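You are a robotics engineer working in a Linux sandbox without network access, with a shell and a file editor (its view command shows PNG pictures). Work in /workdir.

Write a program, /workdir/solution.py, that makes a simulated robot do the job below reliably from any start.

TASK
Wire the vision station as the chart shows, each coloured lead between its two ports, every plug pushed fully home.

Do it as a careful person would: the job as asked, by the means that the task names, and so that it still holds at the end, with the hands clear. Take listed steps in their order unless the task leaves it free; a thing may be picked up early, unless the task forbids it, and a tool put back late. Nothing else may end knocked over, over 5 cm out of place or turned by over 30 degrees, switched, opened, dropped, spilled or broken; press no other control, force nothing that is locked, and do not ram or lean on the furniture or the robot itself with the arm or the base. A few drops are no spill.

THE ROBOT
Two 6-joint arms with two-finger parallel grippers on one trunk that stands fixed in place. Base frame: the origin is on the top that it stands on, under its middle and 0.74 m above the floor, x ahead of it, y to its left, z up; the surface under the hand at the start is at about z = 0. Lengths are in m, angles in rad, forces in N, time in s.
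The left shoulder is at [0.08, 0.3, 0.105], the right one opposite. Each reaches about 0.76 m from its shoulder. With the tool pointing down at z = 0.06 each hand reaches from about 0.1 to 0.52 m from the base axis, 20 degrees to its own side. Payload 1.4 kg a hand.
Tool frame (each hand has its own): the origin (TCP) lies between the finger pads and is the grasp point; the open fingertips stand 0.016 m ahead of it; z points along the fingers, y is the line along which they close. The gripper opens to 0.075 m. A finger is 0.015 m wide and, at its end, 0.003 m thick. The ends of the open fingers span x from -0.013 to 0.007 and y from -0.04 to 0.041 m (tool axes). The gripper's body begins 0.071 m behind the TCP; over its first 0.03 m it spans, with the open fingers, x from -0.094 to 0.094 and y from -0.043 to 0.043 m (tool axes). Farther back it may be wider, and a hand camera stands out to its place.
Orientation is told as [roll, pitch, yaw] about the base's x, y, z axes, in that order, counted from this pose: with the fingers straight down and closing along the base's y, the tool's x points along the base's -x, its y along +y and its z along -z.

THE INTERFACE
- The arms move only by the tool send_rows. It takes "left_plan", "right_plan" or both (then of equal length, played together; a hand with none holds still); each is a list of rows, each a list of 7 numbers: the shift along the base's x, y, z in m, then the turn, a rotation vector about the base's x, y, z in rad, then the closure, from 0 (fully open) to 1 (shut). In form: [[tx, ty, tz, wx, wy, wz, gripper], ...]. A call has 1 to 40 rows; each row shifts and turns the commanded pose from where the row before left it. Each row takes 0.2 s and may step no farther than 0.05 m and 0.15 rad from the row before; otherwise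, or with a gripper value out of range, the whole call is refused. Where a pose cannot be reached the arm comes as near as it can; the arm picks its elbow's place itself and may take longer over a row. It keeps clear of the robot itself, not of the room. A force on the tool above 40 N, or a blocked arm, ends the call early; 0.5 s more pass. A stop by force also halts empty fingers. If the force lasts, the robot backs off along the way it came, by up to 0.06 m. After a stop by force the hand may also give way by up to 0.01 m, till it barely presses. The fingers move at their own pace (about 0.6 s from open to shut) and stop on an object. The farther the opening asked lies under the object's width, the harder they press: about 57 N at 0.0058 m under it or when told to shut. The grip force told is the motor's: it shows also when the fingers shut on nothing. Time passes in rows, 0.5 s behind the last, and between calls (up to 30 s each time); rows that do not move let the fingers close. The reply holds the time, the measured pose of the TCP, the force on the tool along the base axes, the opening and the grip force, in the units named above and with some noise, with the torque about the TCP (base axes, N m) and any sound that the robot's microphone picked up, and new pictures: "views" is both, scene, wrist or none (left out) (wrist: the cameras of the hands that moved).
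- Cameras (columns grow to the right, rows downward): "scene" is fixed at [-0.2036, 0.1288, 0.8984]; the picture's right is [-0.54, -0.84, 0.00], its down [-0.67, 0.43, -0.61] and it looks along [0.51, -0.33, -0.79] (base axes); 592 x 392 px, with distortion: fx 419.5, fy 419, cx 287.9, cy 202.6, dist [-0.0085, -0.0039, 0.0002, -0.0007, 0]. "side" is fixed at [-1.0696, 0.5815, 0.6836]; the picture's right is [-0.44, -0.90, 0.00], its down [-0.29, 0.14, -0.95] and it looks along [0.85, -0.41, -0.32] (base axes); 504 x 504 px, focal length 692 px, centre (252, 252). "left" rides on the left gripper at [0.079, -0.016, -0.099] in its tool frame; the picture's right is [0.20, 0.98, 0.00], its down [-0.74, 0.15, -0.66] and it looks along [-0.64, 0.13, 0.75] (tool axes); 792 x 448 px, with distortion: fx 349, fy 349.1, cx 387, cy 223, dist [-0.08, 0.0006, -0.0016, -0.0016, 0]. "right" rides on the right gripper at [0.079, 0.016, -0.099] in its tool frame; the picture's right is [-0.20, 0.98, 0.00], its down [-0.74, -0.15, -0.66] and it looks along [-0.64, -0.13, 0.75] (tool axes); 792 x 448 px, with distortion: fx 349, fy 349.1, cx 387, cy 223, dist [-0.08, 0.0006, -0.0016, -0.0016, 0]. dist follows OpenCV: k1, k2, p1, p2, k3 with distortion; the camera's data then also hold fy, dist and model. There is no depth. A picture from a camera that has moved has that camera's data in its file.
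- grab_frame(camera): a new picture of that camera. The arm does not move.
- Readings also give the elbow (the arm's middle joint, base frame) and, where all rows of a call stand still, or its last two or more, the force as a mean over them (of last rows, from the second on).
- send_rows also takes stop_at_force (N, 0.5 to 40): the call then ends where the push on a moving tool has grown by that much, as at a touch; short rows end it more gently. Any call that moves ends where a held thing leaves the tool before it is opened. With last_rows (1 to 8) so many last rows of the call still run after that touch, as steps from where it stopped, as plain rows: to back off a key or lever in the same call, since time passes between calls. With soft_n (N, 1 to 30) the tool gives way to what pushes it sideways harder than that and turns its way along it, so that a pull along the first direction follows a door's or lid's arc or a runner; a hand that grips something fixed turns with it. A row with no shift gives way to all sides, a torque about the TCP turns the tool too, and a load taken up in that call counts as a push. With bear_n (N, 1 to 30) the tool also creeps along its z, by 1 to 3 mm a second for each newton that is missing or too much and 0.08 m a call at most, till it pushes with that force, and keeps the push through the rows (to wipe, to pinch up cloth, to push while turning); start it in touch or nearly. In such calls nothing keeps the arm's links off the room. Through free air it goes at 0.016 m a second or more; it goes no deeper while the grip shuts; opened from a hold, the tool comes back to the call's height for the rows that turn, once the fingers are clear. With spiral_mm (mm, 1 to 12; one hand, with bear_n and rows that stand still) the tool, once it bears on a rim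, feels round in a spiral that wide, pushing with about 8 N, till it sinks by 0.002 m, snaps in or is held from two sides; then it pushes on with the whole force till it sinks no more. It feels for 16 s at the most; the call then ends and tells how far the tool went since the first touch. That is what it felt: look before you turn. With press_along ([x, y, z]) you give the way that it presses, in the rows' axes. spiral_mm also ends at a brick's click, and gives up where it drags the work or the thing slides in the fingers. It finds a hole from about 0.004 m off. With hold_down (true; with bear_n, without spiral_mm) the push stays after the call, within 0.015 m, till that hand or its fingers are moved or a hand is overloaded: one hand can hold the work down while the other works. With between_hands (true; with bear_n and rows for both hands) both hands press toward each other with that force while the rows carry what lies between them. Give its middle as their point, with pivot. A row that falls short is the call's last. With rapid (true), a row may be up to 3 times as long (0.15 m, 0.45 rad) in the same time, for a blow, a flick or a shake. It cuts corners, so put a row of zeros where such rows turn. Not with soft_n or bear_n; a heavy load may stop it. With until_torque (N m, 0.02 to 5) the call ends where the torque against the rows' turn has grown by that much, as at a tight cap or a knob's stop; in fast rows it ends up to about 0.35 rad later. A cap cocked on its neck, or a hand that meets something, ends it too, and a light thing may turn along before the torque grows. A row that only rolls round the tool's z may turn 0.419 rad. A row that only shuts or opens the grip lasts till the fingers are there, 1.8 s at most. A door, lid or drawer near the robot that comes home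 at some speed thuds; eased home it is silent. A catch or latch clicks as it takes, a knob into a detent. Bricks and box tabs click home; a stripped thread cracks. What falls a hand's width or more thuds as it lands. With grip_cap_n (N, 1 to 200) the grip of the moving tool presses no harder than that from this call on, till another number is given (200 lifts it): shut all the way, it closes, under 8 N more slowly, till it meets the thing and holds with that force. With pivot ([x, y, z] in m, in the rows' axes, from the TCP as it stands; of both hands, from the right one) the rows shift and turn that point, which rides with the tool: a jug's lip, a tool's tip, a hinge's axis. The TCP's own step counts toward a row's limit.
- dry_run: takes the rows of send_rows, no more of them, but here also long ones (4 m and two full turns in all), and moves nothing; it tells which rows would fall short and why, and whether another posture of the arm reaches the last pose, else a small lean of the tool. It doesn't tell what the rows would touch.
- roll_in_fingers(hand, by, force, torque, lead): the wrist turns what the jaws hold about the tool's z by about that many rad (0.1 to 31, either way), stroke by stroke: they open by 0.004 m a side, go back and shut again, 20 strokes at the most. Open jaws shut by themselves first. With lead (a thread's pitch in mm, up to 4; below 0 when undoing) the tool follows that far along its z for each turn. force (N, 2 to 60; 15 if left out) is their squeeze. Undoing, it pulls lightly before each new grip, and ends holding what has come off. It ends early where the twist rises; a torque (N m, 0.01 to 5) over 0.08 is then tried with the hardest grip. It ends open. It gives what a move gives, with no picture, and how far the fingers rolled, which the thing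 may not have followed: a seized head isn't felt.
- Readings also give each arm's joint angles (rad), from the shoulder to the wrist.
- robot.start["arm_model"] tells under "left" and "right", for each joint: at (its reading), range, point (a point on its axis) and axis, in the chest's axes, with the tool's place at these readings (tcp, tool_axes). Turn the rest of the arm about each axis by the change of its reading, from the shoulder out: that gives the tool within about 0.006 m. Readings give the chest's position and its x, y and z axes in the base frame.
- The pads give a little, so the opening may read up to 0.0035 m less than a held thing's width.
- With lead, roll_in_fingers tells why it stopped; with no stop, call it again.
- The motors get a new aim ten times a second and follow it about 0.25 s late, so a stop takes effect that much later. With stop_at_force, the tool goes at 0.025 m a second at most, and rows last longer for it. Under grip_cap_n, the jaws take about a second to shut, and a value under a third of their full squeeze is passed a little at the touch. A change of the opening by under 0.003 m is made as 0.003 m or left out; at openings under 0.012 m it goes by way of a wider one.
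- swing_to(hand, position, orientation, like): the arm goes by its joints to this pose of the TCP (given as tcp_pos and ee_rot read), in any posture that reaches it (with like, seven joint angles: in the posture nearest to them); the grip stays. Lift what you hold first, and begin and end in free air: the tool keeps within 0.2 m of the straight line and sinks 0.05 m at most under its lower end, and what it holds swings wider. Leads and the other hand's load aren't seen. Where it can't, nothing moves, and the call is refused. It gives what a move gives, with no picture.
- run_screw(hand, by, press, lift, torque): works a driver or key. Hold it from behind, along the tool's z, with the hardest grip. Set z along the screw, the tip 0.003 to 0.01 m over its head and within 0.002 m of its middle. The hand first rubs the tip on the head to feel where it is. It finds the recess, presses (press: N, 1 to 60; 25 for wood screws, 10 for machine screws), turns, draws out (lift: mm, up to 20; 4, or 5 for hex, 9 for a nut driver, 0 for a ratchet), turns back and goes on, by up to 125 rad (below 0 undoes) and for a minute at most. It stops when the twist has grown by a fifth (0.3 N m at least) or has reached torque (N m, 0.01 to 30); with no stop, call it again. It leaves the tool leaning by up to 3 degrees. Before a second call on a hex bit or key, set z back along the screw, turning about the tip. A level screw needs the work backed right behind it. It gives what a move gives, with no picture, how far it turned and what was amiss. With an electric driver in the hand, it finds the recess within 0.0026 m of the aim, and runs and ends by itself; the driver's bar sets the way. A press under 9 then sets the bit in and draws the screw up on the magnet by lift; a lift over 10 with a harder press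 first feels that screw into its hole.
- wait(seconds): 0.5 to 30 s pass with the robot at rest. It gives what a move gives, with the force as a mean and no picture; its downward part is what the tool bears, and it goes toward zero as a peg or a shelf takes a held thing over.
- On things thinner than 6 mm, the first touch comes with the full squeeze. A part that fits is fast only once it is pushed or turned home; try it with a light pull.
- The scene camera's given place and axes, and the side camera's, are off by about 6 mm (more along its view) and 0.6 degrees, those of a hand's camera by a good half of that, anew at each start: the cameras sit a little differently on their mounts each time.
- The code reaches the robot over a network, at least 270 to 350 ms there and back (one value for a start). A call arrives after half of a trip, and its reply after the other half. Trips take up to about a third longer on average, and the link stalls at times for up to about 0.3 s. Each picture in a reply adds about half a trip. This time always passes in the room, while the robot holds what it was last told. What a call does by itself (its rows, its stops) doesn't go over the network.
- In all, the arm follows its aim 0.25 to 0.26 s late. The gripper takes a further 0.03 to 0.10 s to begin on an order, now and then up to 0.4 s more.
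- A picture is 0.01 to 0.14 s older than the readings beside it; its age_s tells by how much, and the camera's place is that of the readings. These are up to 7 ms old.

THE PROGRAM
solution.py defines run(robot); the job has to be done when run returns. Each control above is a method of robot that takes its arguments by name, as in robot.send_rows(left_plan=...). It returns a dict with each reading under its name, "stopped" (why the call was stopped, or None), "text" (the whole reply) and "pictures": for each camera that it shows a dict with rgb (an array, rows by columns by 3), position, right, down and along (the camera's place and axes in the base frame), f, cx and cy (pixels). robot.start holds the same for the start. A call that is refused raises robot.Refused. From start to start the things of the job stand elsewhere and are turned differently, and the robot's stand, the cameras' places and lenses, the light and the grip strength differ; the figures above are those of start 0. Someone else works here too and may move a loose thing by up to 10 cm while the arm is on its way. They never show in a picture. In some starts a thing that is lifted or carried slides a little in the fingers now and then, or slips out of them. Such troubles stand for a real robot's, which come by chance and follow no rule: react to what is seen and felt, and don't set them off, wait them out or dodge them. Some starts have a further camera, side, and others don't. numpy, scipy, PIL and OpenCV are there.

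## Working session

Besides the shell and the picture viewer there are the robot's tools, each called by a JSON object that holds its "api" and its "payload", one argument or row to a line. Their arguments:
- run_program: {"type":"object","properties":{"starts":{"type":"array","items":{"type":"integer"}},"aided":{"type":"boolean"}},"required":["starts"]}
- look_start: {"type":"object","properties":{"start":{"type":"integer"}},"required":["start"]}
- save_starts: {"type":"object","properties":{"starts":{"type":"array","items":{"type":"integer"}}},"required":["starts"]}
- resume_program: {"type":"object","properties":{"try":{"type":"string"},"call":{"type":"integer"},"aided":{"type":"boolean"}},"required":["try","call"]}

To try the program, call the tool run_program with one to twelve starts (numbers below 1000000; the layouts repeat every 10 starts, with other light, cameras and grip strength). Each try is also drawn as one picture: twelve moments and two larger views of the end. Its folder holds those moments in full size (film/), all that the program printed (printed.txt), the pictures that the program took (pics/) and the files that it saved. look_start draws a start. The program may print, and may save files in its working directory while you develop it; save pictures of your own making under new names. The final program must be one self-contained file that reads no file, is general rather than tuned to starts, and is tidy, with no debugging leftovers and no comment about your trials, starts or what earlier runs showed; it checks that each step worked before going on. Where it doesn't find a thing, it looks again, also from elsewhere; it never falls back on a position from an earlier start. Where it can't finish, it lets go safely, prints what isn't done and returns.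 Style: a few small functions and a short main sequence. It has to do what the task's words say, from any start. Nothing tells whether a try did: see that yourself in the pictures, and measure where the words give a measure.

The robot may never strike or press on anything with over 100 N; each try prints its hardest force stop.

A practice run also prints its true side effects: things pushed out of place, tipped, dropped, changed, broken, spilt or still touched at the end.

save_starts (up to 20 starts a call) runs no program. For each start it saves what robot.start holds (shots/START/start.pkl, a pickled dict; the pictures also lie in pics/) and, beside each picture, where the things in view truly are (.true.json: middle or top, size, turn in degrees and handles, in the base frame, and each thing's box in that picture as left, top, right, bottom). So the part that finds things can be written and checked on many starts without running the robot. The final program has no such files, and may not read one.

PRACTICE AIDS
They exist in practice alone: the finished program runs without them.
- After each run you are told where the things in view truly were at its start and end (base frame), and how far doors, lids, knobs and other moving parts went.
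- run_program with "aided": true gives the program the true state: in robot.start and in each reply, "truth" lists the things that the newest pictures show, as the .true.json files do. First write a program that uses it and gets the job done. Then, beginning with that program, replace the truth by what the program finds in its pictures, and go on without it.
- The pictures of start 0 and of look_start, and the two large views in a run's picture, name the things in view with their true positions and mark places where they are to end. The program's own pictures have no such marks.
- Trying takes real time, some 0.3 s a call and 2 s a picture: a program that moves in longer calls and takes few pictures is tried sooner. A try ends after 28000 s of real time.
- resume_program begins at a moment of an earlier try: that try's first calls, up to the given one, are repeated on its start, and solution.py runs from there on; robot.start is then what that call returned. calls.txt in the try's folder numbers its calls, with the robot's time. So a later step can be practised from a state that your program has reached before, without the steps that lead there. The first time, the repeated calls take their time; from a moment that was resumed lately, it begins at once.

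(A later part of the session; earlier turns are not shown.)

```bash
cd /workdir && sed -n 420,1100p core.py
```

```text
        return np.array(spots), np.array(pixels)

    def find_fingers(self, view):
        """Places the camera on the hand by the tips of the open fingers."""
        pixels, scores = zip(*map(find_fingertip, [view] * 2, TIP_PIXELS, TIP_SHAPES))
        if min(scores) < 0.9:
            return False
        self.x, self.P = robust_fit(
            lambda x: (view.project(FINGERTIPS, self.mount(x)) - pixels).ravel() / 0.6, self.x, self.P)
        view.T = self.camera(self.x)
        return True

    def find_station(self, view):
        found = find_port_row(view)
        if found is None:
            return False
        before = self.x.copy(), self.P
        self.x[:3], xs, pixels = found
        spots = np.c_[xs, np.zeros((len(xs), 2))]
        self.x, self.P = robust_fit(self.mark_residual(view, spots, pixels, 2.0), self.x, self.P)
        self.marks = [(np.array([x, 0, 0]), spot_template(*MOUTHS[kind], kind == "round"))
                      for x, kind in PORTS.values()]
        self.marks.append((np.r_[LED, 0], spot_template(0.005, 0.005, True)))
        view.T = self.camera(self.x)
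        self.match(view)
        if self.seen < 6:
            (self.x, self.P), self.marks = before, []
        return self.seen >= 6

    def learn_print(self, view, spots):
        """Keeps patches of the labels as marks, for when plugs hide the ports."""
        for spot in spots:
            grid = self.front_pixels(view, np.r_[spot, 1], 20, 15)
            if view.holds(grid).all() and (grid[..., 1] < 175 - 0.17 * (grid[..., 0] - 288)).all():
                self.marks.append((np.r_[spot, 1], sample(view.grey, grid)))


# ---------------------------------------------------------------- plugs
# Plug frame: origin in the middle of the body's front face, x along the nose, z up.

def plug_corners():
    """The chamfered body's 24 corners, then two rings of 16 for the boot."""
    half, ring = np.array([0.0299, 0.0173, 0.016]) / 2, np.arange(16) * np.pi / 8
    body = [np.multiply(signs, half - 0.003 * (1 - axis)) - (half[0], 0, 0)
            for signs in itertools.product((-1, 1), repeat=3) for axis in np.eye(3)]
    return np.vstack([body] + [np.c_[np.full(16, x), r * np.cos(ring), r * np.sin(ring)]
                               for x, r in ((-0.0299, 0.0054), (-0.042, 0.0034))])


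PLUG = plug_corners()
MIDDLE = np.array([-0.015, 0, 0])


def colour_map(view, colour):
    hue, saturation, _ = cv2.split(cv2.cvtColor(cv2.GaussianBlur(view.rgb, (0, 0), 0.6), cv2.COLOR_RGB2HSV))
    middle, spread = HUES[colour]
    return (np.clip((spread - np.abs((hue - middle + 180) % 360 - 180)) / 4 + 0.5, 0, 1)
            * np.clip((saturation - 0.25) / 0.2, 0, 1))


def plug_outline(view, T):
    """Points of the plug on its outline in the picture, and the outward normals there."""
    pixels = view.project(apply(T, PLUG)).astype(np.float32)
    hulls = [cv2.convexHull(pixels[a:b], returnPoints=False).ravel() + a for a, b in ((0, 24), (24, 56))]
    points, normals = [], []
    for hull, other in zip(hulls, hulls[::-1]):
        for i, j in zip(hull, np.roll(hull, -1)):
            edge = pixels[j] - pixels[i]
            length = np.linalg.norm(edge)
            n = min(int(length / 1.5 + 0.5), 40) * (min(i, j) < 40)
            for t in (np.arange(n) + 0.5) / max(n, 1):
                if cv2.pointPolygonTest(pixels[other], tuple(map(float, pixels[i] + t * edge)), True) < -1.5:
                    points.append(PLUG[i] + t * (PLUG[j] - PLUG[i]))
                    normals.append((edge[1] / length, -edge[0] / length))
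    return np.reshape(points, (-1, 3)), np.reshape(normals, (-1, 2))


def find_edges(view, colours, pixels, normals, reach):
    """Where the colour ends along each normal, to a fraction of a pixel."""
    along = np.arange(-reach - 3, reach + 3.1, 0.5)
    sums = sample(colours, pixels[:, None] + along[:, None] * normals[:, None]).cumsum(1)
    drop, along = (2 * sums[:, 6:-6] - sums[:, :-12] - sums[:, 12:]) / 6, along[6:-6] + 0.25
    best = (drop - 0.02 * np.abs(along)).argmax(1)
    edges = pixels + along[best, None] * normals
    across = np.arange(-2.5, 2.6, 0.5)
    for _ in range(3):
        rgb = sample(view.rgb, edges[:, None] + across[:, None] * normals[:, None])
        rgb -= 0.8 * rgb.mean(2, keepdims=True)
        rgb -= rgb[:, -2:].mean(1, keepdims=True)
        inner = rgb[:, :2].mean(1, keepdims=True)
        share = np.clip((rgb * inner).sum(2) / ((inner ** 2).sum(2) + 1), 0, 1)
        edges += (share.sum(1, keepdims=True) - len(across) / 2) / 2 * normals
    return edges, (drop[np.arange(len(best)), best] > 0.5) & view.holds(edges)


def fit_plug(view, colours, guess, spread, reaches=(8, 5, 3, 2), start=None, held=False):
    """Plug pose that fits its outline, and the share of the outline that agrees."""
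    def placed(x):
        return guess @ pose(MIDDLE + x[:3], x[3:]) @ pose(-MIDDLE)

    def misses(x):
        return ((view.project(apply(placed(x), points[found])) - edges[found]) * normals[found]).sum(1)

    x = np.zeros(6) if start is None else np.array(start, float)
    for reach in reaches:
        points, normals = plug_outline(view, placed(x))
        if held:
            clear = (np.abs(points[:, 1]) < 0.006) | (points[:, 0] < -0.0265)
            points, normals = points[clear], normals[clear]
        if len(points) < 12:
            return guess, 0.0
        edges, found = find_edges(view, colours, view.project(apply(placed(x), points)), normals, reach)
        if found.sum() < 10:
            return guess, 0.0
        x, _ = robust_fit(lambda x: misses(x) / 0.4, np.zeros(6), np.diag(np.square(spread)), 2, x)
    return placed(x), np.sum(np.abs(misses(x)) < 0.8) / len(points)


def silhouette(view, T, corner=(0, 0), shape=None):
    mask = np.zeros(view.grey.shape if shape is None else shape, np.uint8)
    pixels = ((view.project(apply(T, PLUG)) - corner) * 16).astype(np.int32)
    for part in (pixels[:24], pixels[24:]):
        cv2.fillConvexPoly(mask, cv2.convexHull(part), 1, shift=4)
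    return mask


def overlap(view, colours, T, middle, size):
    """How well the plug at this pose covers the colour in a window of the picture."""
    corner = np.maximum(np.subtract(middle, size), 0).astype(int)
    window = colours[corner[1]:corner[1] + 2 * size, corner[0]:corner[0] + 2 * size]
    mask = silhouette(view, T, corner, window.shape)
    return (mask * window).sum() / (np.maximum(mask, window).sum() + 1)


LYING = (0.01, 0.01, 0.002, 0.1, 0.08, 0.3)


def lying_plugs(view, colours):
    """Poses of the plugs that the colour map shows on the bench."""
    thickness = cv2.distanceTransform((colours > 0.5).astype(np.uint8), cv2.DIST_L2, 5)
    thickness = cv2.GaussianBlur(thickness, (0, 0), 2)
    rows, columns = np.nonzero((thickness == cv2.dilate(thickness, np.ones((15, 15)))) & (thickness > 2.5))
    plugs = []
    for pixel in zip(columns, rows):
        (place,), (depth,) = view.on_level(pixel, 0.008)
        scale = view.K[0, 0] / depth
        if not 0.004 < thickness[pixel[::-1]] / scale < 0.016:
            continue
        guesses = [pose(place, (0, 0, yaw)) @ pose(-MIDDLE) for yaw in np.arange(24) * np.pi / 12]
        guesses.sort(key=lambda T: -overlap(view, colours, T, pixel, int(0.035 * scale)))
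        guesses = [guesses[0], next(T for T in guesses if T[:3, 0] @ guesses[0][:3, 0] < -0.5)]
        T, quality = max((fit_plug(view, colours, T, LYING) for T in guesses), key=lambda fit: fit[1])
        if quality > 0.55 and all(np.linalg.norm(T[:3, 3] - other[:3, 3]) > 0.02 for other in plugs):
            plugs.append(T)
    return plugs


def levelled(plug):
    """The plug's pose without the roll and pitch that the fit gave it."""
    x, y, z = apply(plug, MIDDLE)
    return pose((x, y, np.clip(z, 0.006, 0.016)), (0, 0, np.arctan2(plug[1, 0], plug[0, 0]))) @ pose(-MIDDLE)


def cable_points(view, colours):
    """Points along the middle of the cable that the colour map shows on the bench."""
    thickness = cv2.distanceTransform((colours > 0.5).astype(np.uint8), cv2.DIST_L2, 5)
    rows, columns = np.nonzero((thickness >= 1.9) & (thickness > cv2.dilate(thickness, np.ones((3, 3))) - 0.5))
    if not len(rows):
        return np.zeros((0, 3))
    points, depth = view.on_level(np.c_[columns, rows], 0.003)
    return points[thickness[rows, columns] * depth / view.K[0, 0] < 0.005]


# ---------------------------------------------------------------- the hand

class Hand:
    """Moves the true tool, as the tracker knows it, clear of the room."""

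    def __init__(self, robot):
        self.arm = Arm(robot)
        self.eye = Tracker(self.arm)
        self.seated = set()
        self.held = None

    def before_station(self, x, y, z, tilt, yaw=0.0):
        return self.eye.station() @ hand_pose((x, y, z), np.pi / 2 + yaw, tilt)

    def socket(self, port, gap=0.0):
        """Pose of a plug that stands this far out of the port."""
        return self.eye.station() @ pose((PORTS[port][0], -gap, PORT_Z), (0, 0, np.pi / 2))

    def boxes(self):
        return BOXES + [(PORTS[port][0] - 0.009, PORTS[port][0] + 0.009, -0.05, 0, 0.05)
                        for port in self.seated]

    def clearance(self, T, width, held=None):
        """Least distance from the room of the hand at pose T, and of the plug that it holds."""
        finger = FINGER + (0, width / 2, 0, 0)
        balls = np.vstack([GRIPPER, finger, finger * (1, -1, 1, 1)])
        if held is not None:
            balls = np.vstack([balls, np.c_[apply(held, [(0.006, 0, 0), (-0.01, 0, 0)]), (0.006, 0.01)]])
        points = apply(T, balls[:, :3])[:, None]
        x, y, z = np.moveaxis(apply(inv(self.eye.station()), points), -1, 0)
        x0, x1, y0, y1, top = np.transpose(self.boxes())
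        beside = np.hypot(x - np.clip(x, x0, x1), y - np.clip(y, y0, y1))
        around = np.maximum(np.linalg.norm(points[..., :2] - POSTS[:, :2], axis=2) - POSTS[:, 2], 0)
        gaps = np.hypot(np.hstack([beside, around]), np.maximum(z - np.r_[top, POSTS[:, 3]], 0))
        return (gaps - balls[:, 3:]).min()

    def posture(self, T):
        """True joint angles for the pose; None where it is out of reach."""
        q, miss = self.arm.ik(T, self.arm.q0)
        return q if miss < 0.001 else None

    def room_at(self, T, width):
        room = self.clearance(T, width)
        return room if room < 0 or self.posture(T) is not None else -1

    def as_read(self, q):
        return q - self.eye.joint_error(q - self.eye.x[9:15])

    def line(self, start, end, pace):
        """Joint angles from start to end that keep the TCP on a straight line."""
        a, b = self.arm.fk(start)[:3, 3], self.arm.fk(end)[:3, 3]
        n = 1 + int(max(np.linalg.norm(b - a), np.abs(end - start).max() / 5) / pace)
        path = []
        for t in np.arange(1, n + 1) / n:
            T = self.arm.fk(start + t * (end - start))
            T[:3, 3] = a + t * (b - a)
            path.append(self.arm.ik(T, start + t * (end - start))[0])
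        return path

    def move(self, target, pace=0.01, free=True):
        """Goes straight to a pose that is near, or known to have a clear way."""
        q = self.arm.q + self.eye.joint_error(self.arm.q)
        path = self.line(q, self.arm.ik(target, q)[0], pace)
        if not self.arm.follow([self.as_read(q) for q in path], free):
            raise Trouble("the arm was stopped")

    def settle(self, target, tolerance, weights=(1, 1, 1)):
        for _ in range(4):
            self.move(target, 0.005)
            if np.linalg.norm((self.eye.tool() - target)[:3, 3] * weights) < tolerance:
                break

    def detours(self, goal):
        """Ways to the goal: straight, or drawn back from the station and lifted."""
        yield [goal]
        station = self.eye.station()
        for lift, back in ((0.08, 0.2), (0.08, -0.06), (0.08, -0.09), (0.13, 0.2), (0.13, -0.08), (0.17, -0.1)):
            ends = [inv(station) @ T for T in (self.eye.tool(), goal)]
            for T in ends:
                T[1:3, 3] = min(T[1, 3], back), max(T[2, 3], lift)
            first, second = (station @ T for T in ends)
            middle = self.before_station(np.clip(np.mean(ends, 0)[0, 3], -0.15, 0.2), -0.08, lift, 0.4)
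            yield from ([first, goal], [second, goal], [first, second, goal], [first, middle, goal], [middle, goal])

    def route(self, goal):
        """Joint angles of a clear way to the goal; None where there is none."""
        width = max(self.arm.width, 0.075 * (1 - self.arm.grip))
        needed = min(0.006, *(self.clearance(T, width, self.held) - 0.002 for T in (self.eye.tool(), goal)))
        for way in self.detours(goal) if self.room_at(goal, width) > 0 else ():
            postures = [self.arm.q + self.eye.joint_error(self.arm.q), *map(self.posture, way)]
            if any(q is None for q in postures):
                continue
            path = [q for ends in zip(postures, postures[1:]) for q in self.line(*ends, 0.025)]
            if all(self.clearance(self.arm.fk(q), width, self.held) > needed for q in path):
                path = [self.as_read(q) for q in path]
                if self.arm.can_follow(path):
                    return path
        return None

    def go(self, goal):
        """Goes to the pose by a clear way; False where there is none."""
        path = self.route(goal)
        if path and not self.arm.follow(path):
            raise Trouble("the arm was stopped")
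        return bool(path)

    def bench_colours(self, view, colour):
        """Colour map of the picture without the station and the room around the bench."""
        rows, columns = np.mgrid[:view.grey.shape[0]:4, :view.grey.shape[1]:4]
        ends = view.on_level(np.c_[columns.ravel(), rows.ravel()], 0.0)[0]
        shown = (np.linalg.norm(ends[:, :2] - POSTS[3, :2], axis=1) < 0.8) & (ends[:, 0] > -0.15) & (ends[:, 1] > -0.7)
        origin, ends = (apply(inv(self.eye.station()), p) for p in (view.T[:3, 3], ends))
        for x0, x1, y0, y1, top in self.boxes():
            bottom = 0.032 if y0 < 0 else -0.01
            near, far = np.sort((np.array([[[x0, y0, bottom]], [[x1, y1, top]]]) - origin) / (ends - origin), axis=0)
            shown &= near.max(1) > np.minimum(far.min(1), 1)
        shown = cv2.erode(shown.reshape(rows.shape).astype(np.uint8), np.ones((2, 2)))
        return colour_map(view, colour) * cv2.resize(shown, view.grey.shape[::-1], interpolation=cv2.INTER_NEAREST)


# ---------------------------------------------------------------- finding

def survey(hand):
    """Finds the station, and learns its print and the arm's errors from several sides."""
    eye = hand.eye
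    fingers = False
    for place, yaw, tilt in (((0.28, -0.32, 0.14), 0.0, 0.1), ((0.26, -0.22, 0.22), 0.8, 0.65),
                             ((0.22, -0.18, 0.22), 0.8, 0.65), ((0.30, -0.25, 0.22), 0.8, 0.65)):
        hand.move(hand_pose(place, yaw, tilt), 0.025)
        view = eye.look()
        fingers = fingers or eye.find_fingers(view)
        if fingers and (eye.marks or tilt > 0.5 and eye.find_station(view)):
            break
    else:
        raise Trouble("the station was not found")
    for x, y, z, tilt, yaw in ((0.12, -0.14, 0.15, 0.35, -0.4), (-0.08, -0.1, 0.15, 0.3, 0.4)):
        hand.move(hand.before_station(x, y, z, tilt, yaw), 0.025)
        eye.look()
    for x in (-0.17, 0.0, 0.17):
        hand.move(hand.before_station(x, -0.07, 0.15, 0.85), 0.025)
        eye.learn_print(eye.look(), [s for s in PRINT_SPOTS if abs(s[0] - x * 1.15) < 0.098])


# Where the hand stands to search the bench (x, y, z, tilt, yaw), by the x that it then looks at.
LOOKOUTS = [(-0.42, (-0.3, -0.04, 0.13, 0.3, 0.3)), (-0.26, (-0.18, -0.09, 0.14, 0.1, 0.4)),
            (-0.09, (-0.08, -0.13, 0.13, -0.1, 0.0)), (0.1, (0.1, -0.14, 0.13, -0.1, 0.0)),
            (0.3, (0.24, -0.13, 0.13, 0.1, -0.5)), (0.44, (0.33, -0.08, 0.14, 0.35, -0.3)),
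            (-0.6, (-0.08, -0.13, 0.13, 0.0, 1.3)), (0.6, (0.1, -0.2, 0.13, 0.0, -1.3))]


def search(hand, colour, ports):
    """Looks over the bench until a plug for each port is seen; returns plugs and cable points."""
    hand.arm.set_width(0.034)
    expected = 1.3 * np.mean([PORTS[port][0] for port in ports])
    plugs, cable = [], np.zeros((0, 3))
    for _, lookout in sorted(LOOKOUTS, key=lambda entry: abs(entry[0] - expected)):
        if hand.go(hand.before_station(*lookout)):
            view = hand.eye.look()
            colours = hand.bench_colours(view, colour)
            cable = np.vstack([cable, cable_points(view, colours)])
            plugs += [levelled(T) for T in lying_plugs(view, colours)
                      if all(np.linalg.norm(T[:3, 3] - other[:3, 3]) > 0.035 for other in plugs)]
            if len(plugs) >= len(ports):
                break
    return plugs, cable


# ---------------------------------------------------------------- handling

OPENING, HOVER = 0.034, 0.04
HELD = (0.003, 0.001, 0.003, 0.012, 0.14, 0.012)
SEATED = (0.004, 0.0005, 0.0005, 0.01, 0.015, 0.01)


def grasp(tilt, facing=False):
    """Tool pose in the plug's frame; the hand leans back over the cable, or over the nose."""
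    return hand_pose((-0.01 if facing else -0.02, 0, 0.01), np.pi * facing, tilt)


def room_to_pick(hand, T):
    return min(hand.room_at(T, OPENING), hand.room_at(raised(T, HOVER), OPENING))


def room_to_insert(hand, port, hold):
    return min(hand.room_at(hand.socket(port, gap) @ hold, 0.024) for gap in (0, 0.024))


def direct_grasps(hand, plug, port):
    """Grasps that serve both to pick the plug up and to push it in, with their cost."""
    for tilt in np.arange(0.35, 0.9, 0.05):
        room = min(room_to_pick(hand, plug @ grasp(tilt)), room_to_insert(hand, port, grasp(tilt)))
        if room > 0.001:
            yield 0.1 * abs(tilt - TILT) + 10 * max(0.006 - room, 0), grasp(tilt)


def close_on(hand, target, thinnest, thickest):
    hand.move(target, 0.004, free=False)
    hand.arm.set_width(0, rows=5)
    if not thinnest < hand.arm.width < thickest:
        raise Trouble("the fingers did not close on it")


def pick(hand, colour, plug, hold):
    """From above the plug: finds it again, takes it and lifts it."""
    view = hand.eye.look()
    near = [T for T in lying_plugs(view, hand.bench_colours(view, colour))
            if np.linalg.norm(T[:3, 3] - plug[:3, 3]) < 0.02 and T[:3, 0] @ plug[:3, 0] > 0.93]
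    if not near:
        raise Trouble("the plug is no longer where it was")
    plug = levelled(near[0])
    hand.settle(raised(plug @ hold, 0.012), 0.002)
    view = hand.eye.look()
    T, quality = fit_plug(view, colour_map(view, colour), plug, LYING)
    plug = levelled(T) if quality > 0.5 else plug
    close_on(hand, plug @ hold, 0.013, 0.0185)
    hand.held = inv(hold)
    hand.move(raised(plug @ hold, 0.05))


def see_held(hand, colour):
    """Measures how the plug sits in the fingers."""
    view = hand.eye.look()
    if hand.arm.width < 0.012:
        raise Trouble("the plug slipped out")
    tool, colours = hand.eye.tool(), colour_map(view, colour)
    x, _, z = apply(hand.held, MIDDLE)
    pitch = np.arctan2(-hand.held[2, 0], hand.held[0, 0])
    guess = tool @ pose((x, 0, z), (0, pitch, 0)) @ pose(turn=(np.pi, 0, 0)) @ pose(-MIDDLE)
    T, quality = fit_plug(view, colours, guess, HELD, held=True)
    if quality < 0.75:
        starts = [(dx, 0, dz, 0, turn, 0) for dx in (-0.004, 0.004) for dz in (-0.004, 0.004) for turn in (-0.25, 0.25)]
        T, quality = max([(T, quality)] + [fit_plug(view, colours, guess, HELD, start=start, held=True)
                                           for start in starts], key=lambda fit: fit[1])
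    if quality > 0.5:
        hand.held = inv(tool) @ T
    return quality > 0.5


def plug_place(hand, port):
    """Where the held plug stands, seen from its seat: inward, sideways, up."""
    return (inv(hand.socket(port)) @ hand.eye.tool() @ hand.held)[:3, 3]


def aim(hand, colour, port):
    """Brings the nose into the port's mouth."""
    nose = NOSES[PORTS[port][1]]
    hand.move(hand.socket(port, nose + 0.011) @ inv(hand.held))
    see_held(hand, colour)
    for gap in (0.004, 0.003, 0.0025, 0.002):
        hand.move(hand.socket(port, nose + gap) @ inv(hand.held), 0.004)
        if np.hypot(*plug_place(hand, port)[1:]) < 0.001:
            break
    hand.move(hand.socket(port, nose - 0.004) @ inv(hand.held), 0.004, free=False)


def push(hand, port):
    """Pushes along the port ever harder until the plug snaps home."""
    arm, nose, snapped = hand.arm, NOSES[PORTS[port][1]], False
    for force in (3, 7, 13, 19, 24, 30):
        depth = plug_place(hand, port)[0]
        if snapped or force > 7 and depth < 0.002 - nose:
            break
        target = hand.socket(port, max(-depth - 0.003, 0))
        q = arm.ik(target @ inv(hand.held), arm.q)[0]
        command = hand.as_read(q) + arm.press(q, target[:3, 3], force * target[:3, 0])
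        arm.send([command] * 3)
        snapped = "snap" in arm.reply.get("heard", "")
    arm.send([arm.q] * 2)
    return snapped or plug_place(hand, port)[0] > -0.0015


def release(hand, width):
    hand.arm.set_width(width, rows=3)
    hand.held = None
    hand.move(raised(hand.eye.tool(), HOVER))


def seat_of(hand, view, colour, port):
    """How far the picture shows the plug out of its port; None where it shows no plug there."""
    T, quality = fit_plug(view, colour_map(view, colour), hand.socket(port), SEATED)
    return -(inv(hand.socket(port)) @ T)[0, 3] if quality > 0.4 else None


def insert(hand, colour, port):
    """Carries the held plug to its port, pushes it home and lets go."""
    if not see_held(hand, colour):
        raise Trouble("the plug is not seen in the fingers")
    if not hand.go(raised(hand.socket(port, 0.024), 0.03) @ inv(hand.held)):
        raise Trouble("there is no way to the port")
    for _ in range(4):
        see_held(hand, colour)
        if room_to_insert(hand, port, inv(hand.held)) < 0:
            raise Trouble("the plug has slid in the fingers")
        aim(hand, colour, port)
        if push(hand, port):
            release(hand, 0.026)
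            hand.seated.add(port)
            return
        hand.move(hand.socket(port, 0.024) @ inv(hand.held), 0.004, free=False)
    raise Trouble("the plug does not go in")


def rests(hand, ports):
    """Poses on the bench, in front of these ports, where a plug can be put down."""
    xs = [PORTS[port][0] for port in ports]
    for yaw, y, x in itertools.product((0, -0.7, 0.7, -1.4, 1.4), (-0.08, -0.11), np.linspace(*xs, 5)[[2, 1, 3, 0, 4]]):
        yield hand.eye.station() @ pose((x, y, 0.009), (0, 0, np.pi / 2 + yaw))


def put_down(hand, colour):
    """Lays the held plug on the bench, nose toward the station if it can."""
    for rest in rests(hand, CHART[colour]):
        T = rest @ inv(hand.held)
        if room_to_pick(hand, T) > 0.008 and hand.go(raised(T, 0.05)):
            hand.move(T, free=False)
            break
    release(hand, OPENING)


def connect(hand, colour, ports, plugs, cable):
    """Plugs in one end, if any lies so that it can be taken straight to its port."""
    options = []
    for plug in plugs:
        cable_on_left = len(cable) and apply(inv(plug), cable)[:, 1].mean() > 0
        port = ports[-1 if cable_on_left else 0]
        x, y, _ = apply(inv(hand.eye.station()), plug[:3, 3])
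        options += [(cost + abs(x) / 2 - min(y, 0), plug, port, hold) for cost, hold in direct_grasps(hand, plug, port)]
    for _, plug, port, hold in sorted(options, key=lambda option: option[0])[:8]:
        if hand.go(raised(plug @ hold, HOVER)):
            pick(hand, colour, plug, hold)
            insert(hand, colour, port)
            return True
    return False


def bring_plug(hand, colour, plugs):
    """Moves a plug that lies awkwardly to the front of the station, with any grasp."""
    for facing, tilt, plug in itertools.product((False, True), (0.3, 0.6, 0.1, 0.9, -0.2), plugs):
        hold = grasp(tilt, facing)
        if room_to_pick(hand, plug @ hold) > 0.002 and hand.go(raised(plug @ hold, HOVER)):
            pick(hand, colour, plug, hold)
            see_held(hand, colour)
            put_down(hand, colour)
            return True
    return False


def tow(hand, colour, ports, plugs, cable):
    """Draws the lead to the front of the station by its cable."""
    for port in set(CHART[colour]) - set(ports):
        cable = cable[np.linalg.norm(cable - hand.socket(port)[:3, 3], axis=1) > 0.15]
    x = np.mean([PORTS[port][0] for port in CHART[colour]])
    goal = apply(hand.eye.station(), (0.7 * x, -0.16, 0))
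    for point in sorted(cable[::5], key=lambda p: -np.linalg.norm(p - goal)):
        around = cable[np.linalg.norm(cable - point, axis=1) < 0.012]
        if len(around) < 8 or any(np.linalg.norm(apply(T, MIDDLE) - point) < 0.05 for T in plugs):
            continue
        along = np.linalg.svd(around - around.mean(0))[2][0]
        for tilt, sign in itertools.product((0.2, 0.5, 0.8), (1, -1)):
            yaw = np.arctan2(sign * along[1], sign * along[0])
            start, end = (hand_pose((*p[:2], 0.015), yaw, tilt) for p in (around.mean(0), goal))
            if (min(room_to_pick(hand, T) for T in (start, end)) > 0.008 and hand.go(raised(start, HOVER))):
                close_on(hand, start, 0.001, 0.008)
                hand.move(raised(start, HOVER))
                if hand.go(raised(end, HOVER)):
                    hand.move(raised(end, 0.005))
                release(hand, OPENING)
                return True
    return False


def recover(hand, colour):
    """Frees the hand after a step that failed."""
    try:
        if hand.held is not None and hand.arm.width > 0.012:
            put_down(hand, colour)
        else:
            release(hand, OPENING if hand.eye.tool()[2, 3] < 0.1 else 0.026)
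    except Trouble:
        hand.held = None
        hand.arm.set_width(OPENING, rows=3)


def wire(hand, colour):
    for _ in range(8):
        ports = [port for port in CHART[colour] if port not in hand.seated]
        if not ports:
            return
        try:
            plugs, cable = search(hand, colour, ports)
            if not (connect(hand, colour, ports, plugs, cable) or bring_plug(hand, colour, plugs)
                    or tow(hand, colour, ports, plugs, cable)):
                return
        except Trouble as trouble:
            print(f"{colour} lead: {trouble}")
            recover(hand, colour)


def inspect(hand):
    """Looks at the seated plugs and strikes off those that are not home."""
    for colour, ports in CHART.items():
        for port in hand.seated.intersection(ports):
            hand.arm.set_width(0.05)
            if hand.go(hand.before_station(PORTS[port][0], -0.03, 0.11, 0.4)):
                gap = seat_of(hand, hand.eye.look(), colour, port)
                print(port, gap)


def run(robot):
    hand = Hand(robot)
    survey(hand)
    for colour in CHART:
        wire(hand, colour)
    inspect(hand)
    hand.go(hand.before_station(0, -0.12, 0.15, 0.3))
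    print("seated", hand.seated)
```

```bash
cd /workdir && cat exp6.py rec.py an.py solution.py mont.py; ls runs; ls tmp
```

```text
"""dev: core.run with logging"""
import core, functools, time
from core import *
from an import six
def stp(hand,T):
    S=inv(hand.eye.station())@T; return '(%.0f %.0f %.0f y%.0f)'%(*(S[:3,3]*1e3),np.degrees(np.arctan2(S[1,0],S[0,0]))-90)
def tilt(hold): return round(float(np.arctan2(abs(hold[0,2]),-hold[2,2])),2)
R=None
def P(*a): print('[%d]'%len(R.log),*a)
def wrap(obj,name,pre=None,post=None):
    f=getattr(obj,name,None)
    if f is None: return
    @functools.wraps(f)
    def g(*a,**k):
        if pre: pre(*a,**k)
        r=f(*a,**k)
        if post: post(r,*a,**k)
        return r
    setattr(obj,name,g)
wrap(core,'search',post=lambda r,h,c,ports,*a:P('search',c,ports,[stp(h,T) for T in r[0]],len(r[1])))
wrap(core,'pick',pre=lambda h,c,p,hold:P(' pick',stp(h,p),'tilt',tilt(hold)),post=lambda r,h,*a:P('  width',h.arm.width))
wrap(core,'see_held',post=lambda r,h,*a:P('  held',r,six(grasp(TILT)@h.held),'seen',h.eye.seen))
wrap(core,'insert',pre=lambda h,c,port:P(' insert',port))
PORT=[None]
def prepush(h,port): PORT[0]=(h,port); P('  aimed',(plug_place(h,port)*1e3).round(1))
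def postpush(r,h,port): PORT[0]=None; P('  PUSH',port,r,(plug_place(h,port)*1e3).round(1))
wrap(core,'push',pre=prepush,post=postpush)
def postsend(r,arm,*a,**k):
    if PORT[0]:
        h,port=PORT[0]; P('     ',(plug_place(h,port)*1e3).round(1),'F',(np.array(arm.reply['right_wrist_force'])@h.socket(port)[:3,:3]).round(1),arm.reply.get('heard',''))
    elif arm.reply.get('heard'): P('HEARD',arm.reply['heard'])
wrap(core.Arm,'send',post=postsend)
for n in ('put_down','bring_plug','tow','recover','inspect'): wrap(core,n,pre=lambda *a,n=n,**k:P(' >',n))
wrap(core.Hand,'route',post=lambda r,h,goal:r is None and P('  no route',stp(h,goal@DOWN)))
wrap(core.Arm,'can_follow',post=lambda r,arm,*a:r or P('  dry run refuses',R.log[-1][2]['text'][:150]))
def run(robot):
    global R; R=robot; t=time.process_time()
    core.run(robot); print('cpu',round(time.process_time()-t))
"""dev: record / replay robot calls"""
import pickle, numpy as np, cv2, os, sys
np.set_printoptions(precision=4,suppress=True,linewidth=200)
class Rec:
    def __init__(s,robot): s._r=robot; s.start=robot.start; s.Refused=robot.Refused; s.log=[]
    def __getattr__(s,n):
        def f(**kw):
            r=getattr(s._r,n)(**kw); s.log.append((n,kw,r)); return r
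        return f
    def save(s):
        def slim(r):
            r=dict(r); r['pictures']={c:{**p,'rgb':cv2.imencode('.png',p['rgb'])[1]} for c,p in (r.get('pictures') or {}).items()}; return r
        pickle.dump(dict(start=slim(s.start),log=[(n,k,slim(r)) for n,k,r in s.log]),open('rec.pkl','wb'))
class End(BaseException): pass
def fat(r):
    r=dict(r); r['pictures']={c:{**p,'rgb':cv2.imdecode(p['rgb'],1)} for c,p in r['pictures'].items()}; return r
class Replay:
    Refused=RuntimeError
    def __init__(s,d):
        L=pickle.load(open(d+'/rec.pkl','rb')); s.start=fat(L['start']); s.all=L['log']; s.log=[]
    def __getattr__(s,n):
        def f(**kw):
            k=len(s.log)
            if k>=len(s.all) or s.all[k][0]!=n: raise End((k,n))
            s.log.append((n,kw,None)); return fat(s.all[k][2])
        return f
"""dev: replay a run and collect the views"""
import sys, importlib, io, contextlib, numpy as np, cv2
import rec, core
from core import *
from mont import mont
def replay(d,mod,quiet=True):
    m=importlib.import_module(mod); views=[]
    old=core.Tracker.look
    def look(s,*a,**k):
        v=old(s,*a,**k); v.tool=s.tool(); v.station=s.station(); v.n=len(s.arm.robot.log); v.x=s.x.copy(); v.width=s.arm.width; v.truth=s.arm.robot.all[v.n-1][2].get('truth'); views.append(v); return v
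    core.Tracker.look=look
    r=rec.Replay(d)
    class L(list):
        def append(s,x): list.append(s,(x[0],x[1],r.all[len(s)][2]))
    r.log=L()
    with contextlib.redirect_stdout(io.StringIO() if quiet else sys.stdout):
        try: m.run(r)
        except rec.End: pass
    core.Tracker.look=old
    return views
def zoom(v,T,k=8,half=45,extra=None):
    c=v.project(apply(T,MIDDLE)).astype(int)-half
    im=cv2.warpAffine(v.rgb[...,::-1].clip(0,255).astype(np.uint8),np.array([[k,0,-c[0]*k+(k-1)/2],[0,k,-c[1]*k+(k-1)/2]],float),(2*half*k,2*half*k),flags=cv2.INTER_CUBIC)
    pts,n=plug_outline(v,T)
    for p in v.project(apply(T,pts)): cv2.circle(im,tuple(((p-c)*k+(k-1)/2).astype(int)),1,(0,255,255),-1)
    if extra is not None:
        for p in extra: cv2.circle(im,tuple(((p-c)*k+(k-1)/2).astype(int)),2,(0,0,255),-1)
    return im
def six(T): return np.r_[T[:3,3]*1e3,np.degrees(turn_of(T[:3,:3]))].round(1)
import sys
sys.path.insert(0,'/workdir')
import rec, exp6
def run(robot):
    r=rec.Rec(robot)
    try: exp6.run(r)
    finally: r.save()
import sys, cv2, numpy as np
def mont(files, cols, out, scale=1.0, labels=None):
    ims=[cv2.imread(f) if isinstance(f,str) else f for f in files]
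    h=max(i.shape[0] for i in ims if i is not None); w=max(i.shape[1] for i in ims if i is not None)
    h=int(h*scale); w=int(w*scale)
    rows=(len(ims)+cols-1)//cols
    M=np.zeros((rows*h,cols*w,3),np.uint8)
    for k,i in enumerate(ims):
        if i is None: continue
        i=cv2.resize(i,None,fx=scale,fy=scale,interpolation=cv2.INTER_CUBIC if scale>1 else cv2.INTER_AREA)[:h,:w]
        lab = labels[k] if labels else (files[k][-30:] if isinstance(files[k],str) else str(k))
        cv2.putText(i,lab,(3,14),0,0.45,(0,255,255),1)
        M[(k//cols)*h:(k//cols)*h+i.shape[0],(k%cols)*w:(k%cols)*w+i.shape[1]]=i
    cv2.imwrite(out,M)
if __name__=='__main__':
    mont(sys.argv[4:],int(sys.argv[2]),sys.argv[1],float(sys.argv[3]))
002_start0
003_start0
004_start0
004_start1
004_start4
005_start0
006_start0
007_start2
007_start3
007_start5
007_start6
007_start7
007_start8
007_start9
008_start4
009_start4
010_start0
a.png
a1.py
a2.py
a3.py
a4.py
a5.py
a6.py
b.png
ba0.pkl
core_v1.py
m.png
maps.py
```

View /workdir/start0/pics/000_scene.png

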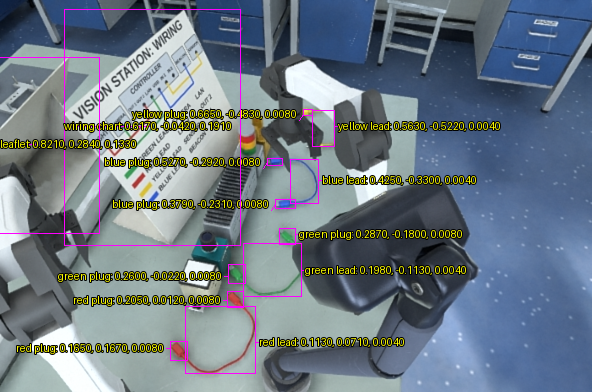

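```bash
cd /workdir && cat tmp/maps.py; ls runs/010_start0 | head -20; grep -m5 "dry run refuses" runs/010_start0/printed.txt; ls shots/0 shots/0/pics; python3 -c "
import json
d=json.load(open('shots/0/pics/000_scene.true.json'))
print(json.dumps(d)[:3000])"
```

```text
import sys; sys.path.insert(0,'/workdir')
from an import *
import json,glob
ST={0:(0.401,-0.133,-0.788),1:(0.401,-0.132,-0.785),4:(0.336,-0.064,-0.785),2:(.4242,-.1276,-.7777),3:(.3853,-.1269,-.7756),5:(.3342,-.0578,-.7761),6:(.3483,-.0594,-.7793),7:(.4249,-.1274,-.7836),8:(.3899,-.1339,-.7943),9:(.4066,-.133,-.7908)}
COL=dict(red=(0,0,255),green=(0,160,0),blue=(255,0,0),yellow=(0,190,220))
ims=[]
for s in range(10):
    S=pose((ST[s][0]+0.003,ST[s][1]+0.002,0),(0,0,-np.pi/4)); im=np.full((380,760,3),255,np.uint8)
    def px(p,st=False):
        q=np.array(p,float) if st else apply(inv(S),list(p[:2])+[0]); return (int(380+q[0]*620),int(130-q[1]*620))
    for a,b in ((-.265,-.207),(-.189,-.131),(-.109,.109),(.131,.189),(.207,.265)): cv2.rectangle(im,px((a,0),1),px((b,0.07),1),(90,90,90),-1)
    for c,r in (((0,0),.045),((.06,-.3),.05),((.06,.3),.05)): cv2.circle(im,px(c),int(r*620),(0,0,0),2)
    for r in (.46,.58,.63): cv2.circle(im,px((.06,-.3)),int(r*620),(200,200,200),1)
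    cv2.circle(im,px((.4,.3)),25,(200,0,200),1)
    seen=set()
    for f in glob.glob(f'shots/{s}/pics/*.true.json')+glob.glob(f'shots/{s+10}/pics/*.true.json'):
        for t in json.load(open(f))['things']:
            k=(t['name'],tuple(t['centre']))
            if k in seen: continue
            seen.add(k); n=t['name'].split(); c=np.array(t['centre'])
            if n[-1]=='plug':
                a=np.radians(t['yaw']+90); d=np.array([np.cos(a),np.sin(a),0])
                cv2.line(im,px(c-d*.02),px(c+d*.018),COL[n[0]],9); cv2.line(im,px(c),px(c+d*.028),(0,0,0),1)
            elif n[-1]=='lead': cv2.polylines(im,[np.array([px(p) for p in t['corners']])],False,COL[n[0]],1)
            else:
                a=np.radians(t['yaw']); R=np.array([[np.cos(a),np.sin(a)],[-np.sin(a),np.cos(a)]])
                cv2.polylines(im,[np.array([px(c[:2]+np.array(g)*np.array(t['size'][:2])/2@R) for g in ((1,1),(1,-1),(-1,-1),(-1,1))])],True,(120,120,120),1)
    ims.append(im)
mont(ims,2,'tmp/m.png')
calls.txt
film
film.png
pics
printed.txt
rec.pkl
solution.py
[296]   dry run refuses right hand would fall short: row 14 (row 14: the arm would meet the other arm; short by 0.009 m and 0.052 rad; no clear posture reaches the last pose 
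[297]   dry run refuses right hand would fall short: row 15 (row 15: the arm would meet the other arm; short by 0.009 m and 0.052 rad; no clear posture reaches the last pose 
[298]   dry run refuses right hand would fall short: row 14 (row 14: the arm would meet the other arm; short by 0.015 m and 0.052 rad; no clear posture reaches the last pose 
[299]   dry run refuses right hand would fall short: row 14 (row 14: the arm would meet the other arm; short by 0.015 m and 0.052 rad; no clear posture reaches the last pose 
[300]   dry run refuses right hand would fall short: row 17 (row 17: the arm would meet the other arm; short by 0.006 m and 0.017 rad; no clear posture reaches the last pose 
shots/0:
pics
start.pkl

shots/0/pics:
000_left.json
000_left.png
000_left.true.json
000_right.json
000_right.png
000_right.true.json
000_scene.json
000_scene.png
000_scene.true.json
000_side.json
000_side.png
000_side.true.json
{"time_s": 0.0, "things": [{"name": "green lead", "centre": [0.198, -0.113, 0.004], "corners": [[0.205, -0.179, 0.003], [0.261, -0.184, 0.008], [0.235, -0.026, 0.008], [0.184, -0.049, 0.003]], "top_z": 0.008, "box": [243, 243, 301, 296]}, {"name": "green plug", "centre": [0.287, -0.18, 0.008], "size": [0.017, 0.016, 0.055], "yaw": -81.0, "tilt": 90, "foot_top_z": [0.0, 0.016], "box": [279, 228, 295, 244]}, {"name": "green plug", "centre": [0.26, -0.022, 0.008], "size": [0.017, 0.016, 0.055], "yaw": -81.0, "tilt": 90, "foot_top_z": [0.0, 0.016], "box": [228, 264, 245, 283]}, {"name": "red lead", "centre": [0.113, 0.071, 0.004], "corners": [[0.126, 0.006, 0.003], [0.182, 0.006, 0.008], [0.142, 0.161, 0.008], [0.092, 0.133, 0.003]], "top_z": 0.008, "box": [185, 306, 255, 373]}, {"name": "red plug", "centre": [0.205, 0.012, 0.008], "size": [0.017, 0.016, 0.052], "yaw":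 -75.0, "tilt": 90, "foot_top_z": [0.0, 0.016], "box": [227, 291, 243, 307]}, {"name": "red plug", "centre": [0.165, 0.167, 0.008], "size": [0.017, 0.016, 0.052], "yaw": -75.0, "tilt": 90, "foot_top_z": [0.0, 0.016], "box": [170, 341, 187, 360]}, {"name": "yellow lead", "centre": [0.563, -0.522, 0.004], "corners": [[0.501, -0.5, 0.003], [0.627, -0.548, 0.003], [0.657, -0.505, 0.008], [0.508, -0.445, 0.008]], "top_z": 0.008, "box": [312, 110, 334, 146]}, {"name": "yellow plug", "centre": [0.517, -0.423, 0.008], "size": [0.017, 0.016, 0.052], "yaw": -22.0, "tilt": 90, "foot_top_z": [0.0, 0.016]}, {"name": "yellow plug", "centre": [0.665, -0.483, 0.008], "size": [0.017, 0.016, 0.052], "yaw": -22.0, "tilt": 90, "foot_top_z": [0.0, 0.016], "box": [303, 109, 312, 115]}, {"name": "blue lead", "centre": [0.425, -0.33, 0.004], "corners": [[0.363, -0.314, 0.003], [0.484, -0.359, 0.003], [0.518, -0.313, 0.008], [0.37, -0.253, 0.008]], "top_z": 0.008, "box": [290, 159, 318, 203]}, {"name": "blue plug", "centre": [0.379, -0.231, 0.008], "size": [0.017, 0.016, 0.051], "yaw": -22.0, "tilt": 90, "foot_top_z": [0.0, 0.016], "box": [275, 199, 295, 208]}, {"name": "blue plug", "centre": [0.527, -0.292, 0.008], "size": [0.017, 0.016, 0.051], "yaw": -22.0, "tilt": 90, "foot_top_z": [0.0, 0.016], "box": [267, 158, 282, 165]}, {"name": "wiring chart", "centre": [0.617, -0.042, 0.191], "size": [0.42, 0.179, 0.381], "yaw": -55.0, "tilt": 0, "foot_top_z": [0.0, 0.381], "box": [64, 9, 240, 245]}, {"name": "leaflet", "centre": [0.821, 0.284, 0.133], "size": [0.42, 0.193, 0.265], "yaw": 135.0, "tilt": 0, "foot_top_z": [0.0, 0.265], "box": [-22, 57, 99, 233]}]}
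```

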